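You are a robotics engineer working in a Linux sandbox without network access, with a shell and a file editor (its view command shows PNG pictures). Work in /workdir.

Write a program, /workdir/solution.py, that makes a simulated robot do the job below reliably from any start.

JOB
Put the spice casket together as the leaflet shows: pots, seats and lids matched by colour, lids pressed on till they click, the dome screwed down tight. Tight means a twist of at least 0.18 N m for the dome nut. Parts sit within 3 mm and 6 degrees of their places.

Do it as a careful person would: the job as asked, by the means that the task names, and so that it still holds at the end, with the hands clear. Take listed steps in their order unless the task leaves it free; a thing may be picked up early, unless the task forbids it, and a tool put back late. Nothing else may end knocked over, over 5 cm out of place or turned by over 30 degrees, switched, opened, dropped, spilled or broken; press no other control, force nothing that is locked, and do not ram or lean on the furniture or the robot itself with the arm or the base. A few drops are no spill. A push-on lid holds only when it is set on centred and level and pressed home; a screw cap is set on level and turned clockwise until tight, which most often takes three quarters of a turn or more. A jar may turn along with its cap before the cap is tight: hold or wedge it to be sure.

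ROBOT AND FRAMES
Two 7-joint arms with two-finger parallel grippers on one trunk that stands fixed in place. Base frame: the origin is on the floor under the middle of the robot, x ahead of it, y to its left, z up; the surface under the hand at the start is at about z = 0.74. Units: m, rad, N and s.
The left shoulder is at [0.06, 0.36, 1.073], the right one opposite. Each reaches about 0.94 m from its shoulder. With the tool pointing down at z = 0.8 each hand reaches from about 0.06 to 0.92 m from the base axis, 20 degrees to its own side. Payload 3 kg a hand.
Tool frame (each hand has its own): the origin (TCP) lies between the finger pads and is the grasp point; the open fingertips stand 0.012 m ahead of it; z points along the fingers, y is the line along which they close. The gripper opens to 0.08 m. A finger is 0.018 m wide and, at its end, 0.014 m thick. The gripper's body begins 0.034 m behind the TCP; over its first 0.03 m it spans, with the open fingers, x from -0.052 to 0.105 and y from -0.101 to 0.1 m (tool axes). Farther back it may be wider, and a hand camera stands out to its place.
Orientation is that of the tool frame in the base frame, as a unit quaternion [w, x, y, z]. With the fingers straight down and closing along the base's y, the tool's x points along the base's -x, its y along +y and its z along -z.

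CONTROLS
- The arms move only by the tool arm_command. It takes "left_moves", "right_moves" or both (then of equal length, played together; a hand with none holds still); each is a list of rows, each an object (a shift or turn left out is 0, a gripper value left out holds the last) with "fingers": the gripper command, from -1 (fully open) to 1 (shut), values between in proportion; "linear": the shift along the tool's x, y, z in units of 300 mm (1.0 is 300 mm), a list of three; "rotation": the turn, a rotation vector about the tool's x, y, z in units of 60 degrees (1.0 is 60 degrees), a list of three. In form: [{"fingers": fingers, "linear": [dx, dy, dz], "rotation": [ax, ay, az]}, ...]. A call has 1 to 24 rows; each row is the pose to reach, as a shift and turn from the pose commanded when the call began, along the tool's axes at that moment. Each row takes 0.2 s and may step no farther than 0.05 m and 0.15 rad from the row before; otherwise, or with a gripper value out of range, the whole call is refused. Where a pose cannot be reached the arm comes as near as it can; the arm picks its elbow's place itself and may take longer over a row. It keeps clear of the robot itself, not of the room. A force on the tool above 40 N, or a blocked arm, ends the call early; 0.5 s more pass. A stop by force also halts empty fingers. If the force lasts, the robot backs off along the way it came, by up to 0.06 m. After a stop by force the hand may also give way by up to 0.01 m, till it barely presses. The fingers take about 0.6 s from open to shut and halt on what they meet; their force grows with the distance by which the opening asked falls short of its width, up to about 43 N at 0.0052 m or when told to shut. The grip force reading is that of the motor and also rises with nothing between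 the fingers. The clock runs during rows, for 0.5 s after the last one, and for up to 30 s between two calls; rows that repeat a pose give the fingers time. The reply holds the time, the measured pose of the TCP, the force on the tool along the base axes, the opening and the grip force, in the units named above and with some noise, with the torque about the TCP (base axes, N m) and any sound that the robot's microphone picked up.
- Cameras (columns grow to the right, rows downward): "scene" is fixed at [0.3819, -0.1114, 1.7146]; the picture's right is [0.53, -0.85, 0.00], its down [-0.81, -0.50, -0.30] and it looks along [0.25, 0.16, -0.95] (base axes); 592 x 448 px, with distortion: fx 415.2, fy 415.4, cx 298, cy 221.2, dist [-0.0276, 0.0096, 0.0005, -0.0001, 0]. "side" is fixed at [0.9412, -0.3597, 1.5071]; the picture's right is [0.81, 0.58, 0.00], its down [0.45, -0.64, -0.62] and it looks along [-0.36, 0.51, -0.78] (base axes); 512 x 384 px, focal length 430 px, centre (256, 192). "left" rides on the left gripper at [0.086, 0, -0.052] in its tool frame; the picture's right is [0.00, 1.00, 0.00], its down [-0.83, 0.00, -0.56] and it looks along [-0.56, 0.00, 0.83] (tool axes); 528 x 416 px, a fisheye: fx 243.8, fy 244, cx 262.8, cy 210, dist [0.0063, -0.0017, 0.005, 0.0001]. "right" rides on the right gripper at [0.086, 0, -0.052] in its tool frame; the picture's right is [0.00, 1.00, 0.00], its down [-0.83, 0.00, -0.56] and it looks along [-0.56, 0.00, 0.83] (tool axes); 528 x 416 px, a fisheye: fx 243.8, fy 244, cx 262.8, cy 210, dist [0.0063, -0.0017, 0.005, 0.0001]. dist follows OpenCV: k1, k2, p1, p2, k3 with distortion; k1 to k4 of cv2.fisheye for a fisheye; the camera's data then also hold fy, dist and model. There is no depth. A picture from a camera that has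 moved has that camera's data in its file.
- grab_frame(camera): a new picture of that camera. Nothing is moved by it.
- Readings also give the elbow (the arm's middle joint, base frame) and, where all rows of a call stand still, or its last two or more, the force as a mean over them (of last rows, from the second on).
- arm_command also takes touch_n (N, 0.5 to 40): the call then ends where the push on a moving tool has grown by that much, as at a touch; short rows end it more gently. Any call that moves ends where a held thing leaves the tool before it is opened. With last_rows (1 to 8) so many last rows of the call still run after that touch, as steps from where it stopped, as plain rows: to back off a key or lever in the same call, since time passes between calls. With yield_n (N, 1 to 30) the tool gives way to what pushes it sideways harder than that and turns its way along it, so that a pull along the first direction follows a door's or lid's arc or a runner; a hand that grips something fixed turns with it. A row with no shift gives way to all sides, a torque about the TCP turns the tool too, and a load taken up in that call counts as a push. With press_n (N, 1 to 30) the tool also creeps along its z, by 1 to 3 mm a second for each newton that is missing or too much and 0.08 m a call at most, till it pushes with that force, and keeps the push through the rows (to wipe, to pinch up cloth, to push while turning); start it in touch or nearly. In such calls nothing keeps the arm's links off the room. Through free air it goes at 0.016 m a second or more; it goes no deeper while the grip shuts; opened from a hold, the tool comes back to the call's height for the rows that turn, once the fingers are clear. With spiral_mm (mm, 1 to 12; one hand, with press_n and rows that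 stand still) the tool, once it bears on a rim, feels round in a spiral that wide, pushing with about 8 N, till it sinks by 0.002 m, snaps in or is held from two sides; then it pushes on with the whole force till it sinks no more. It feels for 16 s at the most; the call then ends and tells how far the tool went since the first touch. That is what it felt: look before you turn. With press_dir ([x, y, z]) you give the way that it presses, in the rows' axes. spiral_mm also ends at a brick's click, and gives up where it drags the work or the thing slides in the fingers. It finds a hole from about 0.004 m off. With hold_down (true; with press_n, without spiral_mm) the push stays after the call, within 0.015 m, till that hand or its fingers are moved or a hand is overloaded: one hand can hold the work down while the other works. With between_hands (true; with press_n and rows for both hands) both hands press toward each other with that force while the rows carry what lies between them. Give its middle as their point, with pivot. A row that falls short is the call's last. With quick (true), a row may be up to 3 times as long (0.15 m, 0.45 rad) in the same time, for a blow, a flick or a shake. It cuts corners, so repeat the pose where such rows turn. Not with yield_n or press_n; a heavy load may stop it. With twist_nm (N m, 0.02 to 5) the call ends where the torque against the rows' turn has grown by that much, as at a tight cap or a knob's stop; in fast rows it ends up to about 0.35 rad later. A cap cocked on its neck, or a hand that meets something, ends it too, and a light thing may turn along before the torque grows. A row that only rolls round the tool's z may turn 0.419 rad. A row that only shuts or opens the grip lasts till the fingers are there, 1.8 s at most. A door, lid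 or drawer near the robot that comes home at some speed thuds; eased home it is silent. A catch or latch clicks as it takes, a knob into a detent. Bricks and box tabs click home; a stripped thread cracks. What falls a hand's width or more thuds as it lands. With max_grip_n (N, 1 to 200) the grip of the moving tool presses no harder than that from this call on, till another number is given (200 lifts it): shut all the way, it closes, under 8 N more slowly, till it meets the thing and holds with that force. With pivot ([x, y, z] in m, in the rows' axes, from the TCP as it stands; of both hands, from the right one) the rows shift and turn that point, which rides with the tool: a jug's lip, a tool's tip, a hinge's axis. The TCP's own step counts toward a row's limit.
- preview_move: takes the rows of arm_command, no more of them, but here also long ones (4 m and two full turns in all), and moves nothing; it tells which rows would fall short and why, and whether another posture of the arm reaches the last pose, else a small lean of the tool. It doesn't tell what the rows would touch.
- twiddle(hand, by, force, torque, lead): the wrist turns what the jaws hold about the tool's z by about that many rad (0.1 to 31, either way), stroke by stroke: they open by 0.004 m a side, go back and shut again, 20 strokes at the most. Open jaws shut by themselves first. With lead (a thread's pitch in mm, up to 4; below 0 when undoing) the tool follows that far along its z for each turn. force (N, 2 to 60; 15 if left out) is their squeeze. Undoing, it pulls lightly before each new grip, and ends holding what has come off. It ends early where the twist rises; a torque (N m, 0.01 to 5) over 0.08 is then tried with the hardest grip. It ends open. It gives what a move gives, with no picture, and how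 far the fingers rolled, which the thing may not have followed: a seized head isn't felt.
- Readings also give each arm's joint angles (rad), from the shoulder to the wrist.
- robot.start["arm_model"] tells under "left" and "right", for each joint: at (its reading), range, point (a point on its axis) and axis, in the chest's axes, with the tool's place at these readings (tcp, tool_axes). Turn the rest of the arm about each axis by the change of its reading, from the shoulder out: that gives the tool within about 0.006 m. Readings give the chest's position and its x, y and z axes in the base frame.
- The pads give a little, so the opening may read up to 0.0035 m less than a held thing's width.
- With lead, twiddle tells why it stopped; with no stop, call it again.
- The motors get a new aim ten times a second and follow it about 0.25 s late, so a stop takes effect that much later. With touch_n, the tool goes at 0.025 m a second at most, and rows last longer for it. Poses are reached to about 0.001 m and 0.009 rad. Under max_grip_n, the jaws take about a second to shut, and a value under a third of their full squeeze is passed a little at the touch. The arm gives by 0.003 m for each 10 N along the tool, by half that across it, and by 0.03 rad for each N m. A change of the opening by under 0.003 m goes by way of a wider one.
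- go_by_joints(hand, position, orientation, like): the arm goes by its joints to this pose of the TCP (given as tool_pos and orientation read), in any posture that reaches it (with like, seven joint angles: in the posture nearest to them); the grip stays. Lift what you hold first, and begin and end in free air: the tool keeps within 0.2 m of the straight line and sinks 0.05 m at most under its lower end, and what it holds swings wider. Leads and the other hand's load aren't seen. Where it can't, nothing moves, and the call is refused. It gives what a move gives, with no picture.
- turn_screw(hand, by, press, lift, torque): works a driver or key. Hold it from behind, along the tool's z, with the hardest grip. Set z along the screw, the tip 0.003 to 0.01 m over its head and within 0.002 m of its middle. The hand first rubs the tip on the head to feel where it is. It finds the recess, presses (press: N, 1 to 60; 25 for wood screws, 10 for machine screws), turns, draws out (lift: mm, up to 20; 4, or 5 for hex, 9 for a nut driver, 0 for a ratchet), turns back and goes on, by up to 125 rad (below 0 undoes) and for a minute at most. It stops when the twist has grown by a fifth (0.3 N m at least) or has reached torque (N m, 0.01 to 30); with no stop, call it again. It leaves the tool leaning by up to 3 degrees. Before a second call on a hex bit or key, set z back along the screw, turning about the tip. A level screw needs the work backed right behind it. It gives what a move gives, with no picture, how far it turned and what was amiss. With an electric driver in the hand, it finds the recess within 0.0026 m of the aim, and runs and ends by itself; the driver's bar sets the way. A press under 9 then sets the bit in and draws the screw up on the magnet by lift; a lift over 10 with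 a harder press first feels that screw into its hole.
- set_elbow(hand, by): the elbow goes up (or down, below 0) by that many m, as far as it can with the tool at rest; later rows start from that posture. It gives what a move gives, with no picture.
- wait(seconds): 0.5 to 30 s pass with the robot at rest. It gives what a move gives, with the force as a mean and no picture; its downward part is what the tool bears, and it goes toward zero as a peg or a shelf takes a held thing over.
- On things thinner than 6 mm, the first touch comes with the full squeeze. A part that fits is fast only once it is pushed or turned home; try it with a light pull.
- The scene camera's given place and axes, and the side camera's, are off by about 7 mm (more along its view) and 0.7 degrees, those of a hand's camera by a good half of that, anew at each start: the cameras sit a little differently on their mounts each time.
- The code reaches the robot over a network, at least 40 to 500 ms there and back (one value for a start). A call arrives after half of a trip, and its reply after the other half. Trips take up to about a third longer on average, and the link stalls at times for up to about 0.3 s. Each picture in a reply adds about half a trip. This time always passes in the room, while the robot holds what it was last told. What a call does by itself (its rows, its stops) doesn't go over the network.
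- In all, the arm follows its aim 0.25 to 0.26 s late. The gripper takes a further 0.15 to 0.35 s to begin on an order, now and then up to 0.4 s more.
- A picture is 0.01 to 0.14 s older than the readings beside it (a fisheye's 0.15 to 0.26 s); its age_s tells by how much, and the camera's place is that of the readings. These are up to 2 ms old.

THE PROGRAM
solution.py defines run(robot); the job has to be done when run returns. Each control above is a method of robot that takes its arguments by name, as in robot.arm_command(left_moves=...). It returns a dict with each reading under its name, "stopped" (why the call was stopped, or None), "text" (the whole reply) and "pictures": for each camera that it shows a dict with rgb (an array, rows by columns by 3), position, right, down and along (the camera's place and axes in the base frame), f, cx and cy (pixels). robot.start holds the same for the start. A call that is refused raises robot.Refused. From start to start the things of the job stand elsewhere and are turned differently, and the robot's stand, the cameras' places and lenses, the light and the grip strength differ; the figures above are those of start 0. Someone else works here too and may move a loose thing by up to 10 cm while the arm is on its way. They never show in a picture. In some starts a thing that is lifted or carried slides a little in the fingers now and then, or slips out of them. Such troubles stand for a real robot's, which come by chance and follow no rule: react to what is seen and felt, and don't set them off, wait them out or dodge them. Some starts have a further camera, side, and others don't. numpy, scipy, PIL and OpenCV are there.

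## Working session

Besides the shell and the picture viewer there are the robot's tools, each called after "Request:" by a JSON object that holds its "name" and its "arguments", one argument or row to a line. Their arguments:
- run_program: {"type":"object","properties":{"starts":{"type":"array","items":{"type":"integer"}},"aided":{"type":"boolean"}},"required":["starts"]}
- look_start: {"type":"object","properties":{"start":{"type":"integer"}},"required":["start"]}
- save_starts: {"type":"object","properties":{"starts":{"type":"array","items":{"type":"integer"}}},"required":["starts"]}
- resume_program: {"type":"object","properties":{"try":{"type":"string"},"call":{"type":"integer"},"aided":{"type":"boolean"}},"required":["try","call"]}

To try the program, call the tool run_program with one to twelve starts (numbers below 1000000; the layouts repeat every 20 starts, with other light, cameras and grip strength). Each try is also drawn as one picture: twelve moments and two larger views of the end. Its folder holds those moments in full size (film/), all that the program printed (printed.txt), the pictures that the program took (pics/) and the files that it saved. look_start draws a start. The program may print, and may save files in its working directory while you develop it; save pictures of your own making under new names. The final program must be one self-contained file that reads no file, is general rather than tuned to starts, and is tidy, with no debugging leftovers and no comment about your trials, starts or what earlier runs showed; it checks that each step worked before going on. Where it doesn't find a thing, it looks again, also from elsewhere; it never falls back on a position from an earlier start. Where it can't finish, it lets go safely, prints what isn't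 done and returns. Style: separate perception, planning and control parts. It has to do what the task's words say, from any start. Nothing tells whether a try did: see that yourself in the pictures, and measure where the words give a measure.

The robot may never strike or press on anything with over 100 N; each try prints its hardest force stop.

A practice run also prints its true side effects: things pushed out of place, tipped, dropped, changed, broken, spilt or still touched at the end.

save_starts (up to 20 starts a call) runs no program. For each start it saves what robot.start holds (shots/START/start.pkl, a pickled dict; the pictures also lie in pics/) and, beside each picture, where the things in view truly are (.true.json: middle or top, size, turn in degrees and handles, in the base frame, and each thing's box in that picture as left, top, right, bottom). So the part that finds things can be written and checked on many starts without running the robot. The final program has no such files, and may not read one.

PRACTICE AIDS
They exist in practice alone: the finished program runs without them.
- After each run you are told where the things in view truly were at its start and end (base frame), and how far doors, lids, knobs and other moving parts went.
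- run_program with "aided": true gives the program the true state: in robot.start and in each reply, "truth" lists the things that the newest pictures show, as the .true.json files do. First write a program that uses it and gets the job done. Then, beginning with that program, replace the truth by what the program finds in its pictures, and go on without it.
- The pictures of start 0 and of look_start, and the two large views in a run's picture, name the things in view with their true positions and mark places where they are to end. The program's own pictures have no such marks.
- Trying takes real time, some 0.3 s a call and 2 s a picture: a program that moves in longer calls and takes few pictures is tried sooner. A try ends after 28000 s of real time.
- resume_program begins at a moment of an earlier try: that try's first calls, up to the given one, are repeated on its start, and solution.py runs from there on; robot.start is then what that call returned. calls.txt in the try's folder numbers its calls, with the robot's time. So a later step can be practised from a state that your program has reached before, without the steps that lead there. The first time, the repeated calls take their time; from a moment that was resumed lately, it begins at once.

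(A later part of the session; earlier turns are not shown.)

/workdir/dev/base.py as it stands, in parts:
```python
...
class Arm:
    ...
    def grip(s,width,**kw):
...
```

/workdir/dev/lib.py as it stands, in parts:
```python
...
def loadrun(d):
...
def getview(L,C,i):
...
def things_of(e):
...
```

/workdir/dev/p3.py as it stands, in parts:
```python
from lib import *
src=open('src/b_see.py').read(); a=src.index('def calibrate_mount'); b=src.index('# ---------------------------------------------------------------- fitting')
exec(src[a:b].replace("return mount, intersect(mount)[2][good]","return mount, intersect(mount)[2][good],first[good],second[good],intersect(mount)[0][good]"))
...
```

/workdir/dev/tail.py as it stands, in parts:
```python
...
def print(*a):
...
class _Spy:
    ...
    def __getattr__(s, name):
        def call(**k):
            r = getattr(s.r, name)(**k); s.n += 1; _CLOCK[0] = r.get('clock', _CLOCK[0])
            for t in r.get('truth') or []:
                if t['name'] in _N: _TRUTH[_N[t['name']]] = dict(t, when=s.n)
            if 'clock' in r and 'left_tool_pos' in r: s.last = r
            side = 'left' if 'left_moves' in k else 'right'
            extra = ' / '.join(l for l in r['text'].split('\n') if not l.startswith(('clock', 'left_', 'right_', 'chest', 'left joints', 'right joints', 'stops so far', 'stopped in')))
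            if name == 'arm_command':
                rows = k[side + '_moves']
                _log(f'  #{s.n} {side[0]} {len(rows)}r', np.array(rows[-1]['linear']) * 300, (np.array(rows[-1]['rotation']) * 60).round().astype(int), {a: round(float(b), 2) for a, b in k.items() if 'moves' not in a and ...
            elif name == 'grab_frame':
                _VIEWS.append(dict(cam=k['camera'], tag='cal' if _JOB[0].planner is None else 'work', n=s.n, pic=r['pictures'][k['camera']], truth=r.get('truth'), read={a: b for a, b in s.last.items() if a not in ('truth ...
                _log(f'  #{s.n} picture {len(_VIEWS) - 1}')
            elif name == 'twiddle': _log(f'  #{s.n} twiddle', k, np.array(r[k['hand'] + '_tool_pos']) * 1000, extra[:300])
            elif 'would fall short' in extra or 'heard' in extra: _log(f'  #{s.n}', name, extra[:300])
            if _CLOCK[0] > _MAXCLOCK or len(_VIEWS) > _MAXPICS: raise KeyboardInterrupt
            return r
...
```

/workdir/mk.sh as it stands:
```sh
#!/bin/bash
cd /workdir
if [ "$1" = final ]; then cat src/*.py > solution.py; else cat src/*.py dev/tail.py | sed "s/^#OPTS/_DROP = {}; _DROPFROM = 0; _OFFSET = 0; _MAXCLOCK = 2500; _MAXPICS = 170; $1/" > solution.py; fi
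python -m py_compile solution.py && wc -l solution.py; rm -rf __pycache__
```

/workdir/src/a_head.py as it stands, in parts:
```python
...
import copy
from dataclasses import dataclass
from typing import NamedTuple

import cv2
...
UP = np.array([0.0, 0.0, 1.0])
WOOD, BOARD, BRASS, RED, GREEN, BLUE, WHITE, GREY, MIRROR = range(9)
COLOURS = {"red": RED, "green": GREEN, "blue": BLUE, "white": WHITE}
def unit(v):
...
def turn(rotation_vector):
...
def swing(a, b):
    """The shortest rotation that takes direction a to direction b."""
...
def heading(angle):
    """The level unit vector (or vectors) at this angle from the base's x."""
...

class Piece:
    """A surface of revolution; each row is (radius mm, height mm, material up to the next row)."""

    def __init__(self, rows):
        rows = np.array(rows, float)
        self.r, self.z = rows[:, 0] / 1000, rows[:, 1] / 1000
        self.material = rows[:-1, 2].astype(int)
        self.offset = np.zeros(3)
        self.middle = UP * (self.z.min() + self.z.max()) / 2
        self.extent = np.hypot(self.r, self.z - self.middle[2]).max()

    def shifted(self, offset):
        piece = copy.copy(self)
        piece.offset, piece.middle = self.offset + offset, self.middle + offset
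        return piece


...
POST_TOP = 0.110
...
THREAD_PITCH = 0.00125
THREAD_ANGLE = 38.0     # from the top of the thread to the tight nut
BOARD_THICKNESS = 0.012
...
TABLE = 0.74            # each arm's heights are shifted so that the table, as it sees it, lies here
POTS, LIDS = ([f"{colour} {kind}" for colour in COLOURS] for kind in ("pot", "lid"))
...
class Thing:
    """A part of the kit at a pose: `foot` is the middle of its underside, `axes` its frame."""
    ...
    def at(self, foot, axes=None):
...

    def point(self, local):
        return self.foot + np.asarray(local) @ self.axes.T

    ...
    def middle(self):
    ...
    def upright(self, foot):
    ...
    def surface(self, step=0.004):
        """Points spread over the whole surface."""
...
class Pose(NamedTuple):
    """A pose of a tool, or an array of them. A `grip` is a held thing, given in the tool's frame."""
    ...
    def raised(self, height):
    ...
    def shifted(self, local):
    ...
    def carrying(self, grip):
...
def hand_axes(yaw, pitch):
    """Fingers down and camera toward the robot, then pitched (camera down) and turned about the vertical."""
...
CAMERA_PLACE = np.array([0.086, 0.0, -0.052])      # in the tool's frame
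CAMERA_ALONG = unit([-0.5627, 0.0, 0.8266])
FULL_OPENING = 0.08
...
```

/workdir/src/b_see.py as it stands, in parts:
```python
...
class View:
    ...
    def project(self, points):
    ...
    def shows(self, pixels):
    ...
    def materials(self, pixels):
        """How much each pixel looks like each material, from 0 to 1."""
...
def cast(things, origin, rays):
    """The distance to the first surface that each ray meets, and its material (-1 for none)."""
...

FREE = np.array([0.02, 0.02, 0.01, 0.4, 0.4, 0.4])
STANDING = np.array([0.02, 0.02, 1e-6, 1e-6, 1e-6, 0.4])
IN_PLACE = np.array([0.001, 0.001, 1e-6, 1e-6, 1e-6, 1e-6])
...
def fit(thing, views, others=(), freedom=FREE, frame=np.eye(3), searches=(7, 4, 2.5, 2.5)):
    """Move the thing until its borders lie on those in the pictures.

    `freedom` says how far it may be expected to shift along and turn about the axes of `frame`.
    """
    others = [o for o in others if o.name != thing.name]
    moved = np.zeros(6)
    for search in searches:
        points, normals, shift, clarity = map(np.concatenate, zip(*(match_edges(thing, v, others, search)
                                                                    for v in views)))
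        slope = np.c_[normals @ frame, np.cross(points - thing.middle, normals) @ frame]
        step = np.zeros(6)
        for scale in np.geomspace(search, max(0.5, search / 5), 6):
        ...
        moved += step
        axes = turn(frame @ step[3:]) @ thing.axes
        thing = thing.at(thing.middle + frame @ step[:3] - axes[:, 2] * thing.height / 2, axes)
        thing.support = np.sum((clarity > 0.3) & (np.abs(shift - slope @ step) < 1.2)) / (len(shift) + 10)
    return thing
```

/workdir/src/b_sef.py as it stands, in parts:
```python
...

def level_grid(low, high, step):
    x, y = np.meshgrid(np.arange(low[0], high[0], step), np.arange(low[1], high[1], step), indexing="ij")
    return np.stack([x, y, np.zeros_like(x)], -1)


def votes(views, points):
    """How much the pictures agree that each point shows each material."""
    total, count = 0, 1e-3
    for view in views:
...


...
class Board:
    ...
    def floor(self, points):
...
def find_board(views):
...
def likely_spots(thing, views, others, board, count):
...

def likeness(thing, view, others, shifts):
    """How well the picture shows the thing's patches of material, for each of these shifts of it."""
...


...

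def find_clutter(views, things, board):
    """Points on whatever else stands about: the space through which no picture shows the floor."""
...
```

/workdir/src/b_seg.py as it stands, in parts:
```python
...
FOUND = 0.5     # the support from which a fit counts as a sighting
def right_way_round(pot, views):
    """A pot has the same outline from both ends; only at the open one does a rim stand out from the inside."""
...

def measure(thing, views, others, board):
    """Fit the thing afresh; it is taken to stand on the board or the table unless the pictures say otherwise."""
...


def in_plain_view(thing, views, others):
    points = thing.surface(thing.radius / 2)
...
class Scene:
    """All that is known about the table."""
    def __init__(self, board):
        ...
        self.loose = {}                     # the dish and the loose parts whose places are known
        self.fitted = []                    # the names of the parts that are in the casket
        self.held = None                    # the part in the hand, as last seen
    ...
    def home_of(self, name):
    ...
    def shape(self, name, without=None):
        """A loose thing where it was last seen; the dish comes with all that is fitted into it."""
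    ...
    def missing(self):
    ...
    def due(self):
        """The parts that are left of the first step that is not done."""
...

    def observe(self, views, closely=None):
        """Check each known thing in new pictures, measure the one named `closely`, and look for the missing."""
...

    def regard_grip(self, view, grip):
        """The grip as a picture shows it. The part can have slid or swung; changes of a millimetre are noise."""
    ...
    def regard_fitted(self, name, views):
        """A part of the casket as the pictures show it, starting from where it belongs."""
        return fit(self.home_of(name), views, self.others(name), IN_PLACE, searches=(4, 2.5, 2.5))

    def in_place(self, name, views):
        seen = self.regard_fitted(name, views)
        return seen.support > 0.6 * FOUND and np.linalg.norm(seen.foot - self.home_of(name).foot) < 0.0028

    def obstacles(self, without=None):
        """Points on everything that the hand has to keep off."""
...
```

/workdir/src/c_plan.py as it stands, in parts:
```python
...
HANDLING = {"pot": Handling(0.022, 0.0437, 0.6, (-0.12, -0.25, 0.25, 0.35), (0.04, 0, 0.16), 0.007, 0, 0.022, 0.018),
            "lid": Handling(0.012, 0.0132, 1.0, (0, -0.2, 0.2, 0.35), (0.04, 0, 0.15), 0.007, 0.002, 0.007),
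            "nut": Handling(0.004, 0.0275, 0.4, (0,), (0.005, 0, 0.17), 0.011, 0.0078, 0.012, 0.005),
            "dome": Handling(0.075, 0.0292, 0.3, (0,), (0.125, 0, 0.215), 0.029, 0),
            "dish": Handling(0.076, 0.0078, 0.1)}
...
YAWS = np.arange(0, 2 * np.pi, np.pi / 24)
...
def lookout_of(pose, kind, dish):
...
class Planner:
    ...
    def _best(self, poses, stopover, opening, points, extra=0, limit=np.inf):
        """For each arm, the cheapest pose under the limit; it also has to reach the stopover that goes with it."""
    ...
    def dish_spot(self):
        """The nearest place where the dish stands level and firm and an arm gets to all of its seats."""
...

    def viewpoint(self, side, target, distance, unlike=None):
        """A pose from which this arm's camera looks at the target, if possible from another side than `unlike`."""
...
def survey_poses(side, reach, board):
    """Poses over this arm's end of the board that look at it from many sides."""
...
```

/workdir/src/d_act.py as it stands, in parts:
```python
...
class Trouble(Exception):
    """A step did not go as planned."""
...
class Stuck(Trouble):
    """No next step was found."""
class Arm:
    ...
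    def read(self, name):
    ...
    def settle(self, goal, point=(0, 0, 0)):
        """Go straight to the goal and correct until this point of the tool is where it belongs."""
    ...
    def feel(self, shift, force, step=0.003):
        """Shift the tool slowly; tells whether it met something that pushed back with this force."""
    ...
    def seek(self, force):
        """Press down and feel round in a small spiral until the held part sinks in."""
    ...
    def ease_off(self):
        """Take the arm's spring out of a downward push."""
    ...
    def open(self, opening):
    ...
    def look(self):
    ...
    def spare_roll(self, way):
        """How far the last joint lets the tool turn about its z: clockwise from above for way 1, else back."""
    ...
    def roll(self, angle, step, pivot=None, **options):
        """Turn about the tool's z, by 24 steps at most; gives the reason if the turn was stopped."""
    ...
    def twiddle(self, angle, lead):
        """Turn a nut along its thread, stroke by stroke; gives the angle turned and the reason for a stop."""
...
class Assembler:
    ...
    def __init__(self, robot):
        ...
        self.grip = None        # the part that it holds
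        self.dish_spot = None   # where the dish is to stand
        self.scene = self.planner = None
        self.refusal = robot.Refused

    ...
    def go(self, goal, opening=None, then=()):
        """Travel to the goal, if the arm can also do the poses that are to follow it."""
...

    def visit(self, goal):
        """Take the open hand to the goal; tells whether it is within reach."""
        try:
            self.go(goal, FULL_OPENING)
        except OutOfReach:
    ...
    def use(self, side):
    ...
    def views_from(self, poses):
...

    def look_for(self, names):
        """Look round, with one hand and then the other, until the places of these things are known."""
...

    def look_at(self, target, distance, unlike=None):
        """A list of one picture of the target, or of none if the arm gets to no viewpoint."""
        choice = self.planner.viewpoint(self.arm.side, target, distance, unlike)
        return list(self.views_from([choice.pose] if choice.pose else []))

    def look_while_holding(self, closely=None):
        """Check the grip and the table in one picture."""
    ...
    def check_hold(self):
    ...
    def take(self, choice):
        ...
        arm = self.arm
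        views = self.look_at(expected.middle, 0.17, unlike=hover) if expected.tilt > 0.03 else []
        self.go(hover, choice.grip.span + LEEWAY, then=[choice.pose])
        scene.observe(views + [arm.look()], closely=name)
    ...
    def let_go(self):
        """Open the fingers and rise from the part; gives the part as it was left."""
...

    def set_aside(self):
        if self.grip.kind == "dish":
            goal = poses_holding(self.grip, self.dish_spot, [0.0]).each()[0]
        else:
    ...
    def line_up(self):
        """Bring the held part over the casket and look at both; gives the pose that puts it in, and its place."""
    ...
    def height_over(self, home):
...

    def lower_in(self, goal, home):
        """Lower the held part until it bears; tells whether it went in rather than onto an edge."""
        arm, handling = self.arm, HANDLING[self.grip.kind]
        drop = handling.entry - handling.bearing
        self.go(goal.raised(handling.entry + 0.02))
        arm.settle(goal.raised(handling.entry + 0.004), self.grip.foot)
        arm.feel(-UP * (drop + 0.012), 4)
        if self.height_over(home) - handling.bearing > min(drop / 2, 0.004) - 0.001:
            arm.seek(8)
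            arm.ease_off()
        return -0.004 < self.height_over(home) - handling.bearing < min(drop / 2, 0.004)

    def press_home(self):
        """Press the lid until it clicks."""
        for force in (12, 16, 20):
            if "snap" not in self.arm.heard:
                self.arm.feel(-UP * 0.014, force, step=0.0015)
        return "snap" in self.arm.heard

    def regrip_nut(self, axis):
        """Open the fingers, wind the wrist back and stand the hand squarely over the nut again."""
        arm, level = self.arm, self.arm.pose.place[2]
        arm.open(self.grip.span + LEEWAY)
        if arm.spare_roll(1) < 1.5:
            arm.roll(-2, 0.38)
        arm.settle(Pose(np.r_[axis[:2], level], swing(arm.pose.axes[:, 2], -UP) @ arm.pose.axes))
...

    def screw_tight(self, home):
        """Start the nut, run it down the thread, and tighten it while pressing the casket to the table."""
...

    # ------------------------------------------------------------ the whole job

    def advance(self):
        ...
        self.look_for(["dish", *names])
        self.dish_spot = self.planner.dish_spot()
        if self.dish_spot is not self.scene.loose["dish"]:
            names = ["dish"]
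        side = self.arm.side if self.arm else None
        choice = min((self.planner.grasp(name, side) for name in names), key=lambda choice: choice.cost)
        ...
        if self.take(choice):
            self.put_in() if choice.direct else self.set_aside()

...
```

```bash
cd /workdir && python - <<'E'
p='src/b_see.py'; s=open(p).read()
s=s.replace('''FREE = np.array([0.02''','''def patches(thing, view, others):
    """Points that fill the thing's picture and a margin round it, and its material at each (-1 beside it)."""
    sight = thing.middle - view.place
    disc = level_grid((-1, -1), (1.01, 1.01), 1 / 8).reshape(-1, 3)
    disc = disc[np.linalg.norm(disc, axis=1) <= 1] * (np.hypot(thing.radius, thing.height / 2) + 0.006)
    rays = unit(sight + disc @ swing(UP, unit(sight)).T)
    depth, material = cast([thing], view.place, rays)
    depth = np.where(material < 0, np.linalg.norm(sight), depth)
    seen = (cast(others, view.place, rays)[0] > depth) & (material != MIRROR)
    return view.place + rays[seen] * depth[seen, None], material[seen]


def wrong_colour(thing, views, others):
    """Whether the pictures clearly show another paint than the thing's own where its paint should be."""
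    paint, amounts = COLOURS[thing.colour], 0
    for view in views:
        points, material = patches(thing, view, others)
        pixels = view.project(points[material == paint])
        amounts += view.materials(pixels[view.shows(pixels)]).sum(0)
    return amounts[list(COLOURS.values())].max() > 2 * amounts[paint] + 8


FREE = np.array([0.02''')
s=s.replace('''/ (len(shift) + 10)
    return thing''','''/ (len(shift) + 10)
    if thing.colour and wrong_colour(thing, views, others):
        thing.support = 0.0
    return thing''')
open(p,'w').write(s)

p='src/a_head.py'; s=open(p).read()
s=s.replace('''class Piece:''','''def level_grid(low, high, step):
    x, y = np.meshgrid(np.arange(low[0], high[0], step), np.arange(low[1], high[1], step), indexing="ij")
    return np.stack([x, y, np.zeros_like(x)], -1)


class Piece:''')
open(p,'w').write(s)

p='src/b_sef.py'; s=open(p).read()
a=s.index('def level_grid'); b=s.index('def votes')
s=s[:a]+s[b:]
a=s.index('def likeness'); b=s.index('def find_clutter')
s=s[:a]+'''def spots_in_dish(thing, views, dish, count):
    """Places in and over the dish where the thing's paint shows and nothing known accounts for it."""
    step, paint = 0.005, COLOURS[thing.colour]
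    grid = dish.foot + level_grid((-0.09, -0.09), (0.091, 0.091), step)[:, :, None] + np.outer(np.arange(2, 17), UP * step)
    total, seen = 0, 1
    for view in views:
        pixels, sight = view.project(grid), grid - view.place
        depth, material = (a.reshape(grid.shape[:3]) for a in cast([dish], view.place, unit(sight).reshape(-1, 3)))
        telling = view.shows(pixels) & (depth > np.linalg.norm(sight, axis=-1)) & (material != paint)
        total, seen = total + telling * view.materials(pixels)[..., paint], seen + telling
    score = ndimage.gaussian_filter((total / seen) ** 2, 0.4 * thing.radius / step, mode="constant")
    peaks = (score == ndimage.maximum_filter(score, 5)) & (score > 0.1 * score.max())
    return grid[peaks][np.argsort(-score[peaks])[:count]]


def likeness(thing, view, others, shifts):
    """How well the picture shows the thing's patches of material, for each of these shifts of it."""
    points, material = patches(thing, view, others)
    pixels = view.project(points + shifts[:, None])
    maps, shown = view.materials(pixels), view.shows(pixels)
    own = [m for m in np.unique(material) if m >= 0]
    beside = 1 - (maps[..., own].max(-1, initial=0) + maps[..., own[-1:]].sum(-1)) / 2
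    value = np.where(material < 0, beside, maps[:, np.arange(len(material)), material])
    return sum(((value * shown)[:, material == m].sum(1) + 0.6) / (shown[:, material == m].sum(1) + 2)
               for m in np.unique(material)) / max(len(np.unique(material)), 1) + np.zeros(len(shifts))


def tilted(degrees):
    """Upright, upside down, and leaning by each of these angles in ten directions."""
    return [np.eye(3), turn([np.pi, 0, 0])] + [turn(heading(way) * np.radians(tilt))
                                               for tilt in degrees for way in np.arange(0, 2 * np.pi, np.pi / 5)]


def attitudes(thing, toppled):
    """The ways in which a thing may stand or lie on the floor."""
    if thing.kind == "dish" and not thing.covered:
        return [turn(UP * yaw) for yaw in np.arange(0, 2 * np.pi, np.pi / 8)]
    if not toppled or thing.kind in ("dish", "dome"):
        return [np.eye(3)]
    return tilted({"pot": (30, 90), "lid": (30, 135), "nut": (30, 90)}[thing.kind])


def best_views(thing, views, count):
    """The nearest pictures that show the thing."""
    points = thing.surface(thing.radius)
    worth = [view.shows(view.project(points)).mean() ** 2 / np.linalg.norm(view.place - thing.middle) for view in views]
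    return [views[i] for i in np.argsort(worth)[::-1][:count]]


def best_match(guesses, shifts, views, others, count):
    """Shift each guess to where it looks likeliest, and fit the best few. The match may be poor."""
    scored = []
    for guess in guesses:
        score = np.mean([likeness(guess, view, others, shifts) for view in best_views(guess, views, 4)], 0)
        scored.append((score.max(), guess.at(guess.foot + shifts[score.argmax()])))
    found = [fit(guess, best_views(guess, views, 6), others, searches=(7, 7, 4, 2.5, 2.5))
             for _, guess in sorted(scored, key=lambda pair: -pair[0])[:count]]
    return max(found, key=lambda thing: thing.support, default=None)


def search_floor(thing, views, others, board, toppled):
    """Look for the thing all over the board and round it."""
    reach = min(thing.radius, 0.024)
    shifts = level_grid((-reach, -reach), (reach + 1e-6, reach + 1e-6), reach / 6).reshape(-1, 3)
    guesses = [thing.centred(spot, axes) for axes in attitudes(thing, toppled)
               for spot in likely_spots(thing, views, others, board, 2 if thing.kind == "dish" else 5)]
    guesses = [guess.at(guess.foot + UP * (guess.middle - guess.surface(0.02))[:, 2].max()) for guess in guesses]
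    return best_match(guesses, shifts, views, others, 4 if toppled else 2)


def search_dish(thing, views, others, dish):
    """Look for a pot or a lid that has fallen into the dish."""
    shifts = (level_grid((-0.015, -0.015), (0.016, 0.016), 0.005)[:, :, None] + np.outer(np.arange(-2, 3), UP * 0.005))
    guesses = [thing.centred(spot, axes) for spot in spots_in_dish(thing, views, dish, 2)
               for axes in tilted((30, 60, 90) if thing.kind == "pot" else (30, 60, 90, 130))]
    return best_match(guesses, shifts.reshape(-1, 3), views, others, 6)


'''+s[b:]
s=s.replace('''    guesses = [thing.centred(spot, axes) for axes in attitudes(thing, toppled)
               for spot in likely_spots(thing, views, others, board, 2 if thing.kind == "dish" else 5)]
''','''    spots = likely_spots(thing, views, others, board, 2 if thing.kind == "dish" else 5)
    guesses = [thing.centred(spot, axes) for spot in spots for axes in attitudes(thing, toppled)]
''')
open(p,'w').write(s)
p='src/a_head.py'; s=open(p).read()
s=s.replace('''    def point(self, local):''','''    def centred(self, middle, axes):
        return self.at(middle - axes[:, 2] * self.height / 2, axes)

    def point(self, local):''')
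open(p,'w').write(s)
p='src/b_see.py'; s=open(p).read()
s=s.replace('''        axes = turn(frame @ step[3:]) @ thing.axes
        thing = thing.at(thing.middle + frame @ step[:3] - axes[:, 2] * thing.height / 2, axes)
''','''        thing = thing.centred(thing.middle + frame @ step[:3], turn(frame @ step[3:]) @ thing.axes)
''')
open(p,'w').write(s)
E
grep -n "own\[-1:\]" src/b_sef.py
```

```text
93:    beside = 1 - (maps[..., own].max(-1, initial=0) + maps[..., own[-1:]].sum(-1)) / 2
```

```bash
cd /workdir && python - <<'E'
p='src/b_sef.py'; s=open(p).read()
s=s.replace("maps[..., own[-1:]].sum(-1)) / 2","maps[..., COLOURS.get(thing.colour, BRASS)]) / 2")
open(p,'w').write(s)
p='src/b_seg.py'; s=open(p).read()
a=s.index('def measure'); b=s.index('def in_plain_view')
s=s[:a]+s[b:]
s=s.replace('''        self.fitted = []                    # the names''','''        self.last_dish = None               # the dish as last seen, even when it is missing
        self.fitted = []                    # the names''')
a=s.index('    def observe'); b=s.index('    def regard_grip')
s=s[:a]+'''    def over_dish(self, thing):
        """Whether a part lies in or on the dish."""
        dish = self.loose.get("dish")
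        return bool(dish) and thing.kind != "dish" and np.hypot(*(thing.middle - dish.foot)[:2]) < dish.radius

    def at_home(self, thing):
        """Whether a part sits in its place in the casket, though perhaps not yet pressed or screwed home."""
        if not self.over_dish(thing):
            return False
        offset = thing.foot - self.home_of(thing.name).foot
        return thing.tilt < 0.1 and np.hypot(*offset[:2]) < 0.0028 and offset[2] < 0.004 + 0.006 * (thing.kind == "nut")

    def measure(self, thing, views):
        """Fit the thing afresh; it is taken to stand level, or in its place, unless the pictures say otherwise."""
        others = self.others(thing.name)
        free = fit(thing, views, others)
        start = free if free.support > FOUND else thing
        if self.over_dish(start):
            level = self.regard_fitted(thing.name, views)
        else:
            floor = TABLE + BOARD_THICKNESS * (self.board.depth(start.middle) > -thing.radius / 2)
            level = fit(start.upright([*start.middle[:2], floor]), views, others, STANDING)
        best = level if level.support > free.support - (0.1 if free.tilt < 0.3 else 0.03) else free
        return right_way_round(best, views) if thing.kind == "pot" else best

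    def observe(self, views, closely=None):
        """Check each known thing in new pictures, measure the one named `closely`, and look for the missing."""
        self.last_dish = self.loose.get("dish", self.last_dish)
        for name in list(self.loose):
            thing, others = self.shape(name), self.others(name)
            if name == closely:
                self.loose[name] = self.measure(thing, views)
                unmoved = np.linalg.norm(self.loose[name].middle - thing.middle) < 0.003
                gone = self.loose[name].support < (0.7 * FOUND if unmoved else FOUND)
            else:
                gone = (in_plain_view(thing, views, others)
                        and fit(thing, views, others, FREE / 5, searches=(6, 3, 2.5)).support < 0.6 * FOUND)
            if gone:
                del self.loose[name]
        for thorough in (False, True):
            for name in self.missing():
                self._search(name, views, thorough)

    def _search(self, name, views, thorough):
        thing, others = self.shape(name), self.others(name)
        matches = [search_floor(thing, views, others, self.board, toppled=thorough)]
        if thorough and name in self.due() and "dish" in self.loose:
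            matches += [fit(self.home_of(name), views, others)]
            matches += [search_dish(thing, views, others, self.shape("dish"))] if thing.colour else []
        found = max(filter(None, matches), key=lambda match: match.support, default=None)
        if found and found.support > FOUND:
            if name == "dome" and self.last_dish and np.linalg.norm(found.middle - self.last_dish.middle) < found.radius:
                self.loose.setdefault("dish", self.last_dish)      # it is hidden, not gone
            self.loose[name] = self.measure(found, best_views(found, views, 6))
            apart = np.linalg.norm((self.clutter - found.middle)[:, :2], axis=1)
            self.clutter = self.clutter[apart > found.radius + 0.005]

'''+s[b:]
s=s.replace('''        return seen.support > 0.6 * FOUND and np.linalg.norm(seen.foot - self.home_of(name).foot) < 0.0028''','''        return seen.support > 0.6 * FOUND and self.at_home(seen)''')
open(p,'w').write(s)

p='src/d_act.py'; s=open(p).read()
a=s.index('    def look_for'); b=s.index('    def look_at')
s=s[:a]+'''    def search_poses(self):
        """Poses from which the arm at work sees the dish from three sides, and then the whole table."""
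        pose = self.arm.pose
        for _ in range(3 * ("dish" in self.scene.loose)):
            pose = self.planner.viewpoint(self.arm.side, self.scene.loose["dish"].point(UP * 0.03), 0.2, pose).pose
            if not pose:
                break
            yield pose
        yield from survey_poses(self.arm.side, self.arm.reach, self.scene.board)

    def look_for(self, names):
        """Look round, with one hand and then the other, until the places of these things are known."""
        first = self.arm.side if self.arm else "left"
        for side in sorted(self.arms, key=lambda side: side != first):
            if not set(names) & set(self.scene.missing()):
                return
            self.use(side)
            views = []
            for view in self.views_from(self.search_poses()):
                views.append(view)
                if len(views) % 2 == 1 and len(views) > 1:
                    self.scene.observe(views)
                    if not set(names) & set(self.scene.missing()):
                        return
        raise Stuck("not found: " + ", ".join(set(names) & set(self.scene.missing())))

'''+s[b:]
s=s.replace('''        views = self.look_at(expected.middle, 0.17, unlike=hover) if expected.tilt > 0.03 else []
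''','''        standing = expected.tilt < 0.03 and not scene.over_dish(expected)
        views = [] if standing else self.look_at(expected.middle, 0.17, unlike=hover)
''')
a=s.index('    def lower_in'); b=s.index('    def regrip_nut')
s=s[:a]+'''    def lower_in(self, goal, home):
        """Lower the held part until it bears; tells whether it went in rather than onto an edge."""
        arm, handling = self.arm, HANDLING[self.grip.kind]
        drop = handling.entry - handling.bearing
        highest = handling.bearing + min(drop / 2, 0.004)
        self.go(goal.raised(handling.entry + 0.02))
        arm.settle(goal.raised(handling.entry + 0.004), self.grip.foot)
        arm.feel(-UP * (drop + 0.012), 4)
        if self.height_over(home) > highest - 0.001:
            arm.feel(-UP * (drop + 0.006), 7)
        if self.height_over(home) > highest - 0.001:
            arm.seek(8)
            arm.ease_off()
        return handling.bearing - 0.004 < self.height_over(home) < highest

    def press_home(self):
        """Press the lid until it clicks."""
        for force in (0, 12, 16, 20):
            if force and self.grip.name not in self.clicked:
                self.arm.feel(-UP * 0.014, force, step=0.0015)
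            if "snap" in self.arm.heard:
                self.clicked.add(self.grip.name)
        return self.grip.name in self.clicked

'''+s[b:]
a=s.index('    def screw_tight'); b=s.index('    # ------------------------------------------------------------ the whole job')
s=s[:a]+'''    def run_nut(self, way):
        """Turn the nut down (way 1) until the twist rises, or up (way -1) until it is off; then hold it again."""
        turned = 0
        while turned < 1.5 * THREAD_ANGLE:
            angle, stopped = self.arm.twiddle(31 * way, THREAD_PITCH * 1000)
            turned += max(abs(angle), 3)
            if stopped:
                break
        self.regrip_nut(self.arm.pose.place)
        self.check_hold()

    def screw_tight(self, home):
        """Start the nut, run it down the thread, and tighten it while pressing the casket to the table."""
        arm = self.arm
        axis = arm.pose.carrying(self.grip).foot
        arm.roll(np.clip(arm.spare_roll(1), 0.1, 2.4), 0.12, axis, twist_nm=0.14, press_n=4)
        self.check_hold()
        arm.ease_off()
        self.regrip_nut(arm.pose.carrying(self.grip).foot)
        self.run_nut(1)
        if self.height_over(home) > 0.004:
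            self.run_nut(-1)
            return False
        for twist in (0.30, 0.28, 0.26, 0.24, 0.22):
            stopped = arm.roll(0.9, 0.04, twist_nm=twist, press_n=10)
            if stopped and "asked" in stopped:
                return True
            arm.ease_off()
            self.regrip_nut(arm.pose.place)
        return False

    def fasten(self, home):
        """Make a part that sits in its place fast, if it is one that clicks or screws on."""
        if self.grip.kind == "lid":
            return self.press_home()
        return self.grip.kind != "nut" or self.screw_tight(home)

    def confirm(self, name, placing):
        """See that the part just let go, and the others of its step, sit in their places."""
        scene, kind = self.scene, Thing(name).kind
        scene.fitted.append(name)
        doubtful = [part for part in scene.fitted if Thing(part).kind == kind]
        self.visit(lookout_of(placing, "pot", scene.loose["dish"]).raised(0.04 * (kind in ("dome", "nut"))), None)
        for view in chain([self.arm.look()], self.views_from(self.round_dish())):
            scene.observe([view], closely="dish")
            doubtful = [part for part in doubtful if "dish" not in scene.loose or not scene.in_place(part, [view])]
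            if not doubtful:
                return print(f"{name}: in place")
        scene.fitted = [part for part in scene.fitted if part not in doubtful]
        raise Trouble("not in its place: " + ", ".join(doubtful))

    def put_in(self):
        """Put the held part into its place in the casket, unless it sits there already, and make it fast."""
        name, arm, scene = self.grip.name, self.arm, self.scene
        arm.heard = ""
        done = scene.at_home(scene.held) and self.fasten(scene.home_of(name))
        for _ in range(4):
            if not done:
                self.pull_free()
                goal, home = self.line_up()
                arm.heard = ""
                done = (self.lower_in(goal, home) or "snap" in arm.heard) and self.fasten(home)
        if not done:
            raise Trouble(f"the {name} does not go in")
        placing = arm.pose
        self.let_go()
        self.confirm(name, placing)

    def pull_free(self):
        """Lift the held part off the casket with a light pull; a part that holds fast is let go."""
        if self.scene.over_dish(self.arm.pose.carrying(self.grip)):
            if self.arm.feel(UP * (HANDLING[self.grip.kind].entry + 0.01), 7):
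                self.check_hold()
                raise Trouble(f"the {self.let_go().name} does not come free")

'''+s[b:]
s=s.replace('''        pose = self.arm.pose
        for _ in range(3 * ("dish" in self.scene.loose)):
            pose = self.planner.viewpoint(self.arm.side, self.scene.loose["dish"].point(UP * 0.03), 0.2, pose).pose
            if not pose:
                break
            yield pose
        yield from survey_poses(self.arm.side, self.arm.reach, self.scene.board)
''','''        seen_from = [self.arm.pose]
        while len(seen_from) < 4 and "dish" in self.scene.loose:
            pose = self.planner.viewpoint(self.arm.side, self.scene.loose["dish"].point(UP * 0.04), 0.2, seen_from).pose
            if not pose:
                return
            seen_from.append(pose)
            yield pose
''').replace('''    def search_poses(self):
        """Poses from which the arm at work sees the dish from three sides, and then the whole table."""''','''    def round_dish(self):
        """Poses from which the arm at work sees the dish from three more sides."""''')
s=s.replace("self.views_from(self.search_poses()):","self.views_from(chain(self.round_dish(), survey_poses(side, self.arm.reach, self.scene.board))):")
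s=s.replace('''    def visit(self, goal):
        """Take the open hand to the goal; tells whether it is within reach."""
        try:
            self.go(goal, FULL_OPENING)''','''    def visit(self, goal, opening=FULL_OPENING):
        """Take the empty hand to the goal; tells whether it is within reach."""
        try:
            self.go(goal, opening)''')
s=s.replace('''    def look_at(self, target, distance, unlike=None):
        """A list of one picture of the target, or of none if the arm gets to no viewpoint."""
        choice = self.planner.viewpoint(self.arm.side, target, distance, unlike)
        return list(self.views_from([choice.pose] if choice.pose else []))

''','')
s=s.replace('''        views = [] if standing else self.look_at(expected.middle, 0.17, unlike=hover)
''','''        aside = None if standing else self.planner.viewpoint(arm.side, expected.middle, 0.17, [hover]).pose
        views = list(self.views_from([aside] if aside else []))
''')
s=s.replace('''        self.dish_spot = None   # where the dish is to stand
''','''        self.dish_spot = None   # where the dish is to stand
        self.clicked = set()    # the lids that were heard to click
''')
s=s.replace('''        self.dish_spot = self.planner.dish_spot()
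        if self.dish_spot is not self.scene.loose["dish"]:
            names = ["dish"]
''','''        self.dish_spot = self.planner.dish_spot()
        in_the_way = [name for name in names if self.scene.over_dish(self.scene.loose[name])]
        names = in_the_way or (names if self.dish_spot is self.scene.loose["dish"] else ["dish"])
''')
s=s.replace("self.put_in() if choice.direct else self.set_aside()","self.put_in() if choice.direct or self.scene.at_home(self.scene.held) else self.set_aside()")
s=s.replace('''    def set_aside(self):
''','''    def set_aside(self):
        self.pull_free()
''')
open(p,'w').write(s)
p='src/c_plan.py'; s=open(p).read()
a=s.index('    def viewpoint'); b=s.index('    def way')
s=s[:a]+'''    def viewpoint(self, side, target, distance, unlike):
        """A pose from which this arm's camera looks at the target from another side than the poses in `unlike`."""
        axes = np.concatenate([hand_axes(YAWS, pitch) for pitch in (-0.3, 0, 0.3)])
        poses = Pose(target - axes @ (CAMERA_ALONG * distance + CAMERA_PLACE), axes)
        sights = unit([target - pose.shifted(CAMERA_PLACE).place for pose in unlike])
        apart = np.arccos(np.clip(axes @ CAMERA_ALONG @ sights.T, -1, 1)).min(1)
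        return self._best(poses, poses, FULL_OPENING, self.scene.obstacles(), 4 * np.abs(apart - 0.7))[side]

'''+s[b:]
open(p,'w').write(s)
p='src/a_head.py'; s=open(p).read()
s=s.replace("from dataclasses import dataclass\n","from dataclasses import dataclass\nfrom itertools import chain\n")
open(p,'w').write(s)
p='dev/tail.py'; s=open(p).read()
s=s.replace("""            if name == 'arm_command':
""","""            if name == 'arm_command':
                if r['stopped']: extra += ' STOP ' + r['stopped'].split('): ')[-1][:60]
""")
open(p,'w').write(s)
E
grep -n "measure(" src/*.py dev/*.py | head -20; ./mk.sh
```

```text
src/b_seg.py:81:    def measure(self, thing, views):
src/b_seg.py:100:                self.loose[name] = self.measure(thing, views)
src/b_seg.py:122:            self.loose[name] = self.measure(found, best_views(found, views, 6))
1857 solution.py
```

```bash
cd /workdir && cat > dev/h1.py <<'E'
exec(open('/workdir/dev/lib.py').read())
out={}
for d in ('014_start62','014_start63','012_start51'):
    L,C=loadrun(d); V=[getview(L,C,i) for i in range(len(L))]
    board=find_board([v for v,e in zip(V,L) if e['tag']=='cal'])
    for i,(e,v) in enumerate(zip(L,V)):
        T=things_of(e)
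        if e['tag']=='cal' or 'dish' not in T or np.linalg.norm(T['dish'].middle-v.place)>0.25 or T['dish'].true_tilt>1: continue
        if v.opening<0.05 and v.opening>0.001 and 0: continue
        sc=Scene(board); sc.loose={'dish':T['dish']}
        sc.fitted=[n for n in T if n!='dish' and np.linalg.norm(sc.home_of(n).middle-T[n].true_mid)<0.004]
        if 'dome' in sc.fitted: sc.fitted=list(dict.fromkeys(POTS+LIDS+sc.fitted))
        for n in sc.due():
            if n in T and T[n].true_mid[2]>0.82: continue
            f=fit(sc.home_of(n),[v],sc.others(n)); out.setdefault(('absent',Thing(n).kind),[]).append(f.support)
        for n in sc.fitted[-1:] if 'dome' in sc.fitted else [n for n in sc.fitted if 'lid' in n or not any('lid' in k for k in sc.fitted)]:
            f=sc.regard_fitted(n,[v]); out.setdefault(('there',Thing(n).kind),[]).append(f.support)
for k,v in sorted(out.items()): print(k,len(v),np.percentile(v,[0,5,25,50,75,95,100]))
E
time python dev/h1.py; cat > dev/h2.py <<'E'
exec(open('/workdir/dev/lib.py').read())
for d in sys.argv[1:]:
    L,C=loadrun(d); I=[i for i,e in enumerate(L) if e['tag']=='cal']; V=[getview(L,C,i) for i in I]
    T={}
    for i in I: T.update(things_of(L[i]))
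    t=time.process_time(); sc=Scene(find_board(V)); sc.observe(V)
    print(d,'missing',sc.missing(),'worst err %.1f'%max(np.linalg.norm(x.middle-T[n].true_mid)*1000 for n,x in sc.loose.items()),'min sup %.2f'%min(x.support for x in sc.loose.values()),'cpu %.0f'%(time.process_time()-t))
E
python dev/h2.py 014_start53 014_start62 014_start63 & python dev/h2.py 014_start64 014_start65 014_start66; wait
```

```text
('absent', 'dome') 5 [0.12 0.13 0.16 0.17 0.2  0.27 0.28]
('absent', 'lid') 67 [0.   0.   0.   0.14 0.2  0.32 0.39]
('absent', 'nut') 17 [0.   0.   0.   0.32 0.74 0.82 0.84]
('absent', 'pot') 66 [0.   0.   0.   0.17 0.47 0.56 0.62]
('there', 'dome') 21 [0.   0.31 0.61 0.67 0.78 0.88 0.88]
('there', 'lid') 80 [0.   0.   0.66 0.77 0.82 0.87 0.89]
('there', 'nut') 2 [0.49 0.5  0.55 0.6  0.66 0.71 0.72]
('there', 'pot') 77 [0.   0.   0.42 0.55 0.64 0.74 0.82]
014_start53 missing [] worst err 0.8 min sup 0.64 cpu 19
014_start62 missing [] worst err 1.0 min sup 0.64 cpu 19
014_start63 missing [] worst err 0.9 min sup 0.70 cpu 19
014_start64 missing [] worst err 0.8 min sup 0.72 cpu 19
014_start65 missing [] worst err 0.9 min sup 0.61 cpu 18
014_start66 missing [] worst err 0.9 min sup 0.63 cpu 19
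real	0m31.357s
user	0m29.272s
sys	0m0.863s
```

```bash
cd /workdir && sed -i "s/f=fit(sc.home_of(n),\[v\],sc.others(n)); out.setdefault(('absent',Thing(n).kind),\[\]).append(f.support)/f=sc.regard_fitted(n,[v]); out.setdefault(('absent',Thing(n).kind),[]).append(f.support); (f.support>0.3) and ims.append(label(overlay(f,v,sc.others(n)),f'{d[-2:]} {i} {n} {f.support:.2f}'))/; s/^out={}/out={}; ims=[]/" dev/h1.py && echo "print(len(ims)); sheet(ims[:12],6)" >> dev/h1.py && python dev/h1.py
```

```text
('absent', 'dome') 5 [0.07 0.08 0.1  0.11 0.13 0.16 0.16]
('absent', 'lid') 67 [0.   0.   0.06 0.12 0.15 0.2  0.25]
('absent', 'nut') 17 [0.   0.   0.   0.05 0.18 0.8  0.82]
('absent', 'pot') 66 [0.   0.   0.   0.   0.07 0.14 0.15]
('there', 'dome') 21 [0.   0.31 0.61 0.67 0.78 0.88 0.88]
('there', 'lid') 80 [0.   0.   0.66 0.77 0.82 0.87 0.89]
('there', 'nut') 2 [0.49 0.5  0.55 0.6  0.66 0.71 0.72]
('there', 'pot') 77 [0.   0.   0.42 0.55 0.64 0.74 0.82]
4
```

View /workdir/v/a.png

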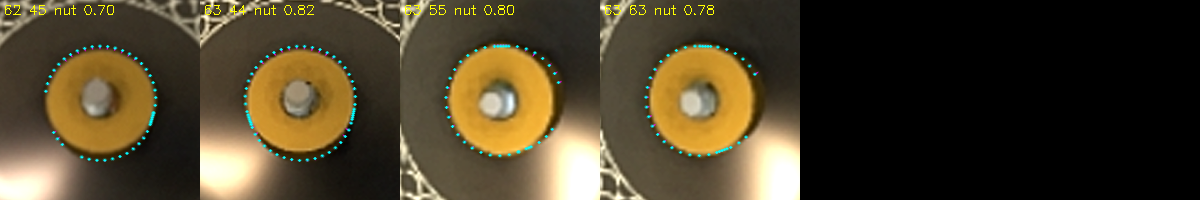

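```bash
cd /workdir && python - <<'E'
p='src/b_seg.py'; s=open(p).read()
s=s.replace('''        return fit(self.home_of(name), views, self.others(name), IN_PLACE, searches=(4, 2.5, 2.5))
''','''        home, heights = self.home_of(name), [0.0]
        if name == "nut":       # its outline is much like that of the dome's collar, but it hides the post's tip
            tip = self.loose["dish"].point(UP * POST_TOP)
            heights = [0.0, 0.004, 0.008] if votes(views, tip)[BRASS] > 0.5 else []
        found = [fit(home.at(home.foot + UP * height), views, self.others(name), IN_PLACE, searches=(4, 2.5, 2.5))
                 for height in heights]
        return max(found, key=lambda thing: thing.support, default=home)
''')
s=s.replace("matches += [fit(self.home_of(name), views, others)]","matches += [self.regard_fitted(name, best_views(self.home_of(name), views, 4))]")
open(p,'w').write(s)
E
python dev/h1.py 2>&1 | grep nut; ./mk.sh "_DROP={'pot':0.2,'lid':0.25,'nut':0.4}; _DROPFROM=0.75; _MAXPICS=220"
```

```text
('absent', 'nut') 17 [0. 0. 0. 0. 0. 0. 0.]
('there', 'nut') 2 [0.49 0.5  0.55 0.6  0.66 0.71 0.72]
1863 solution.py
```

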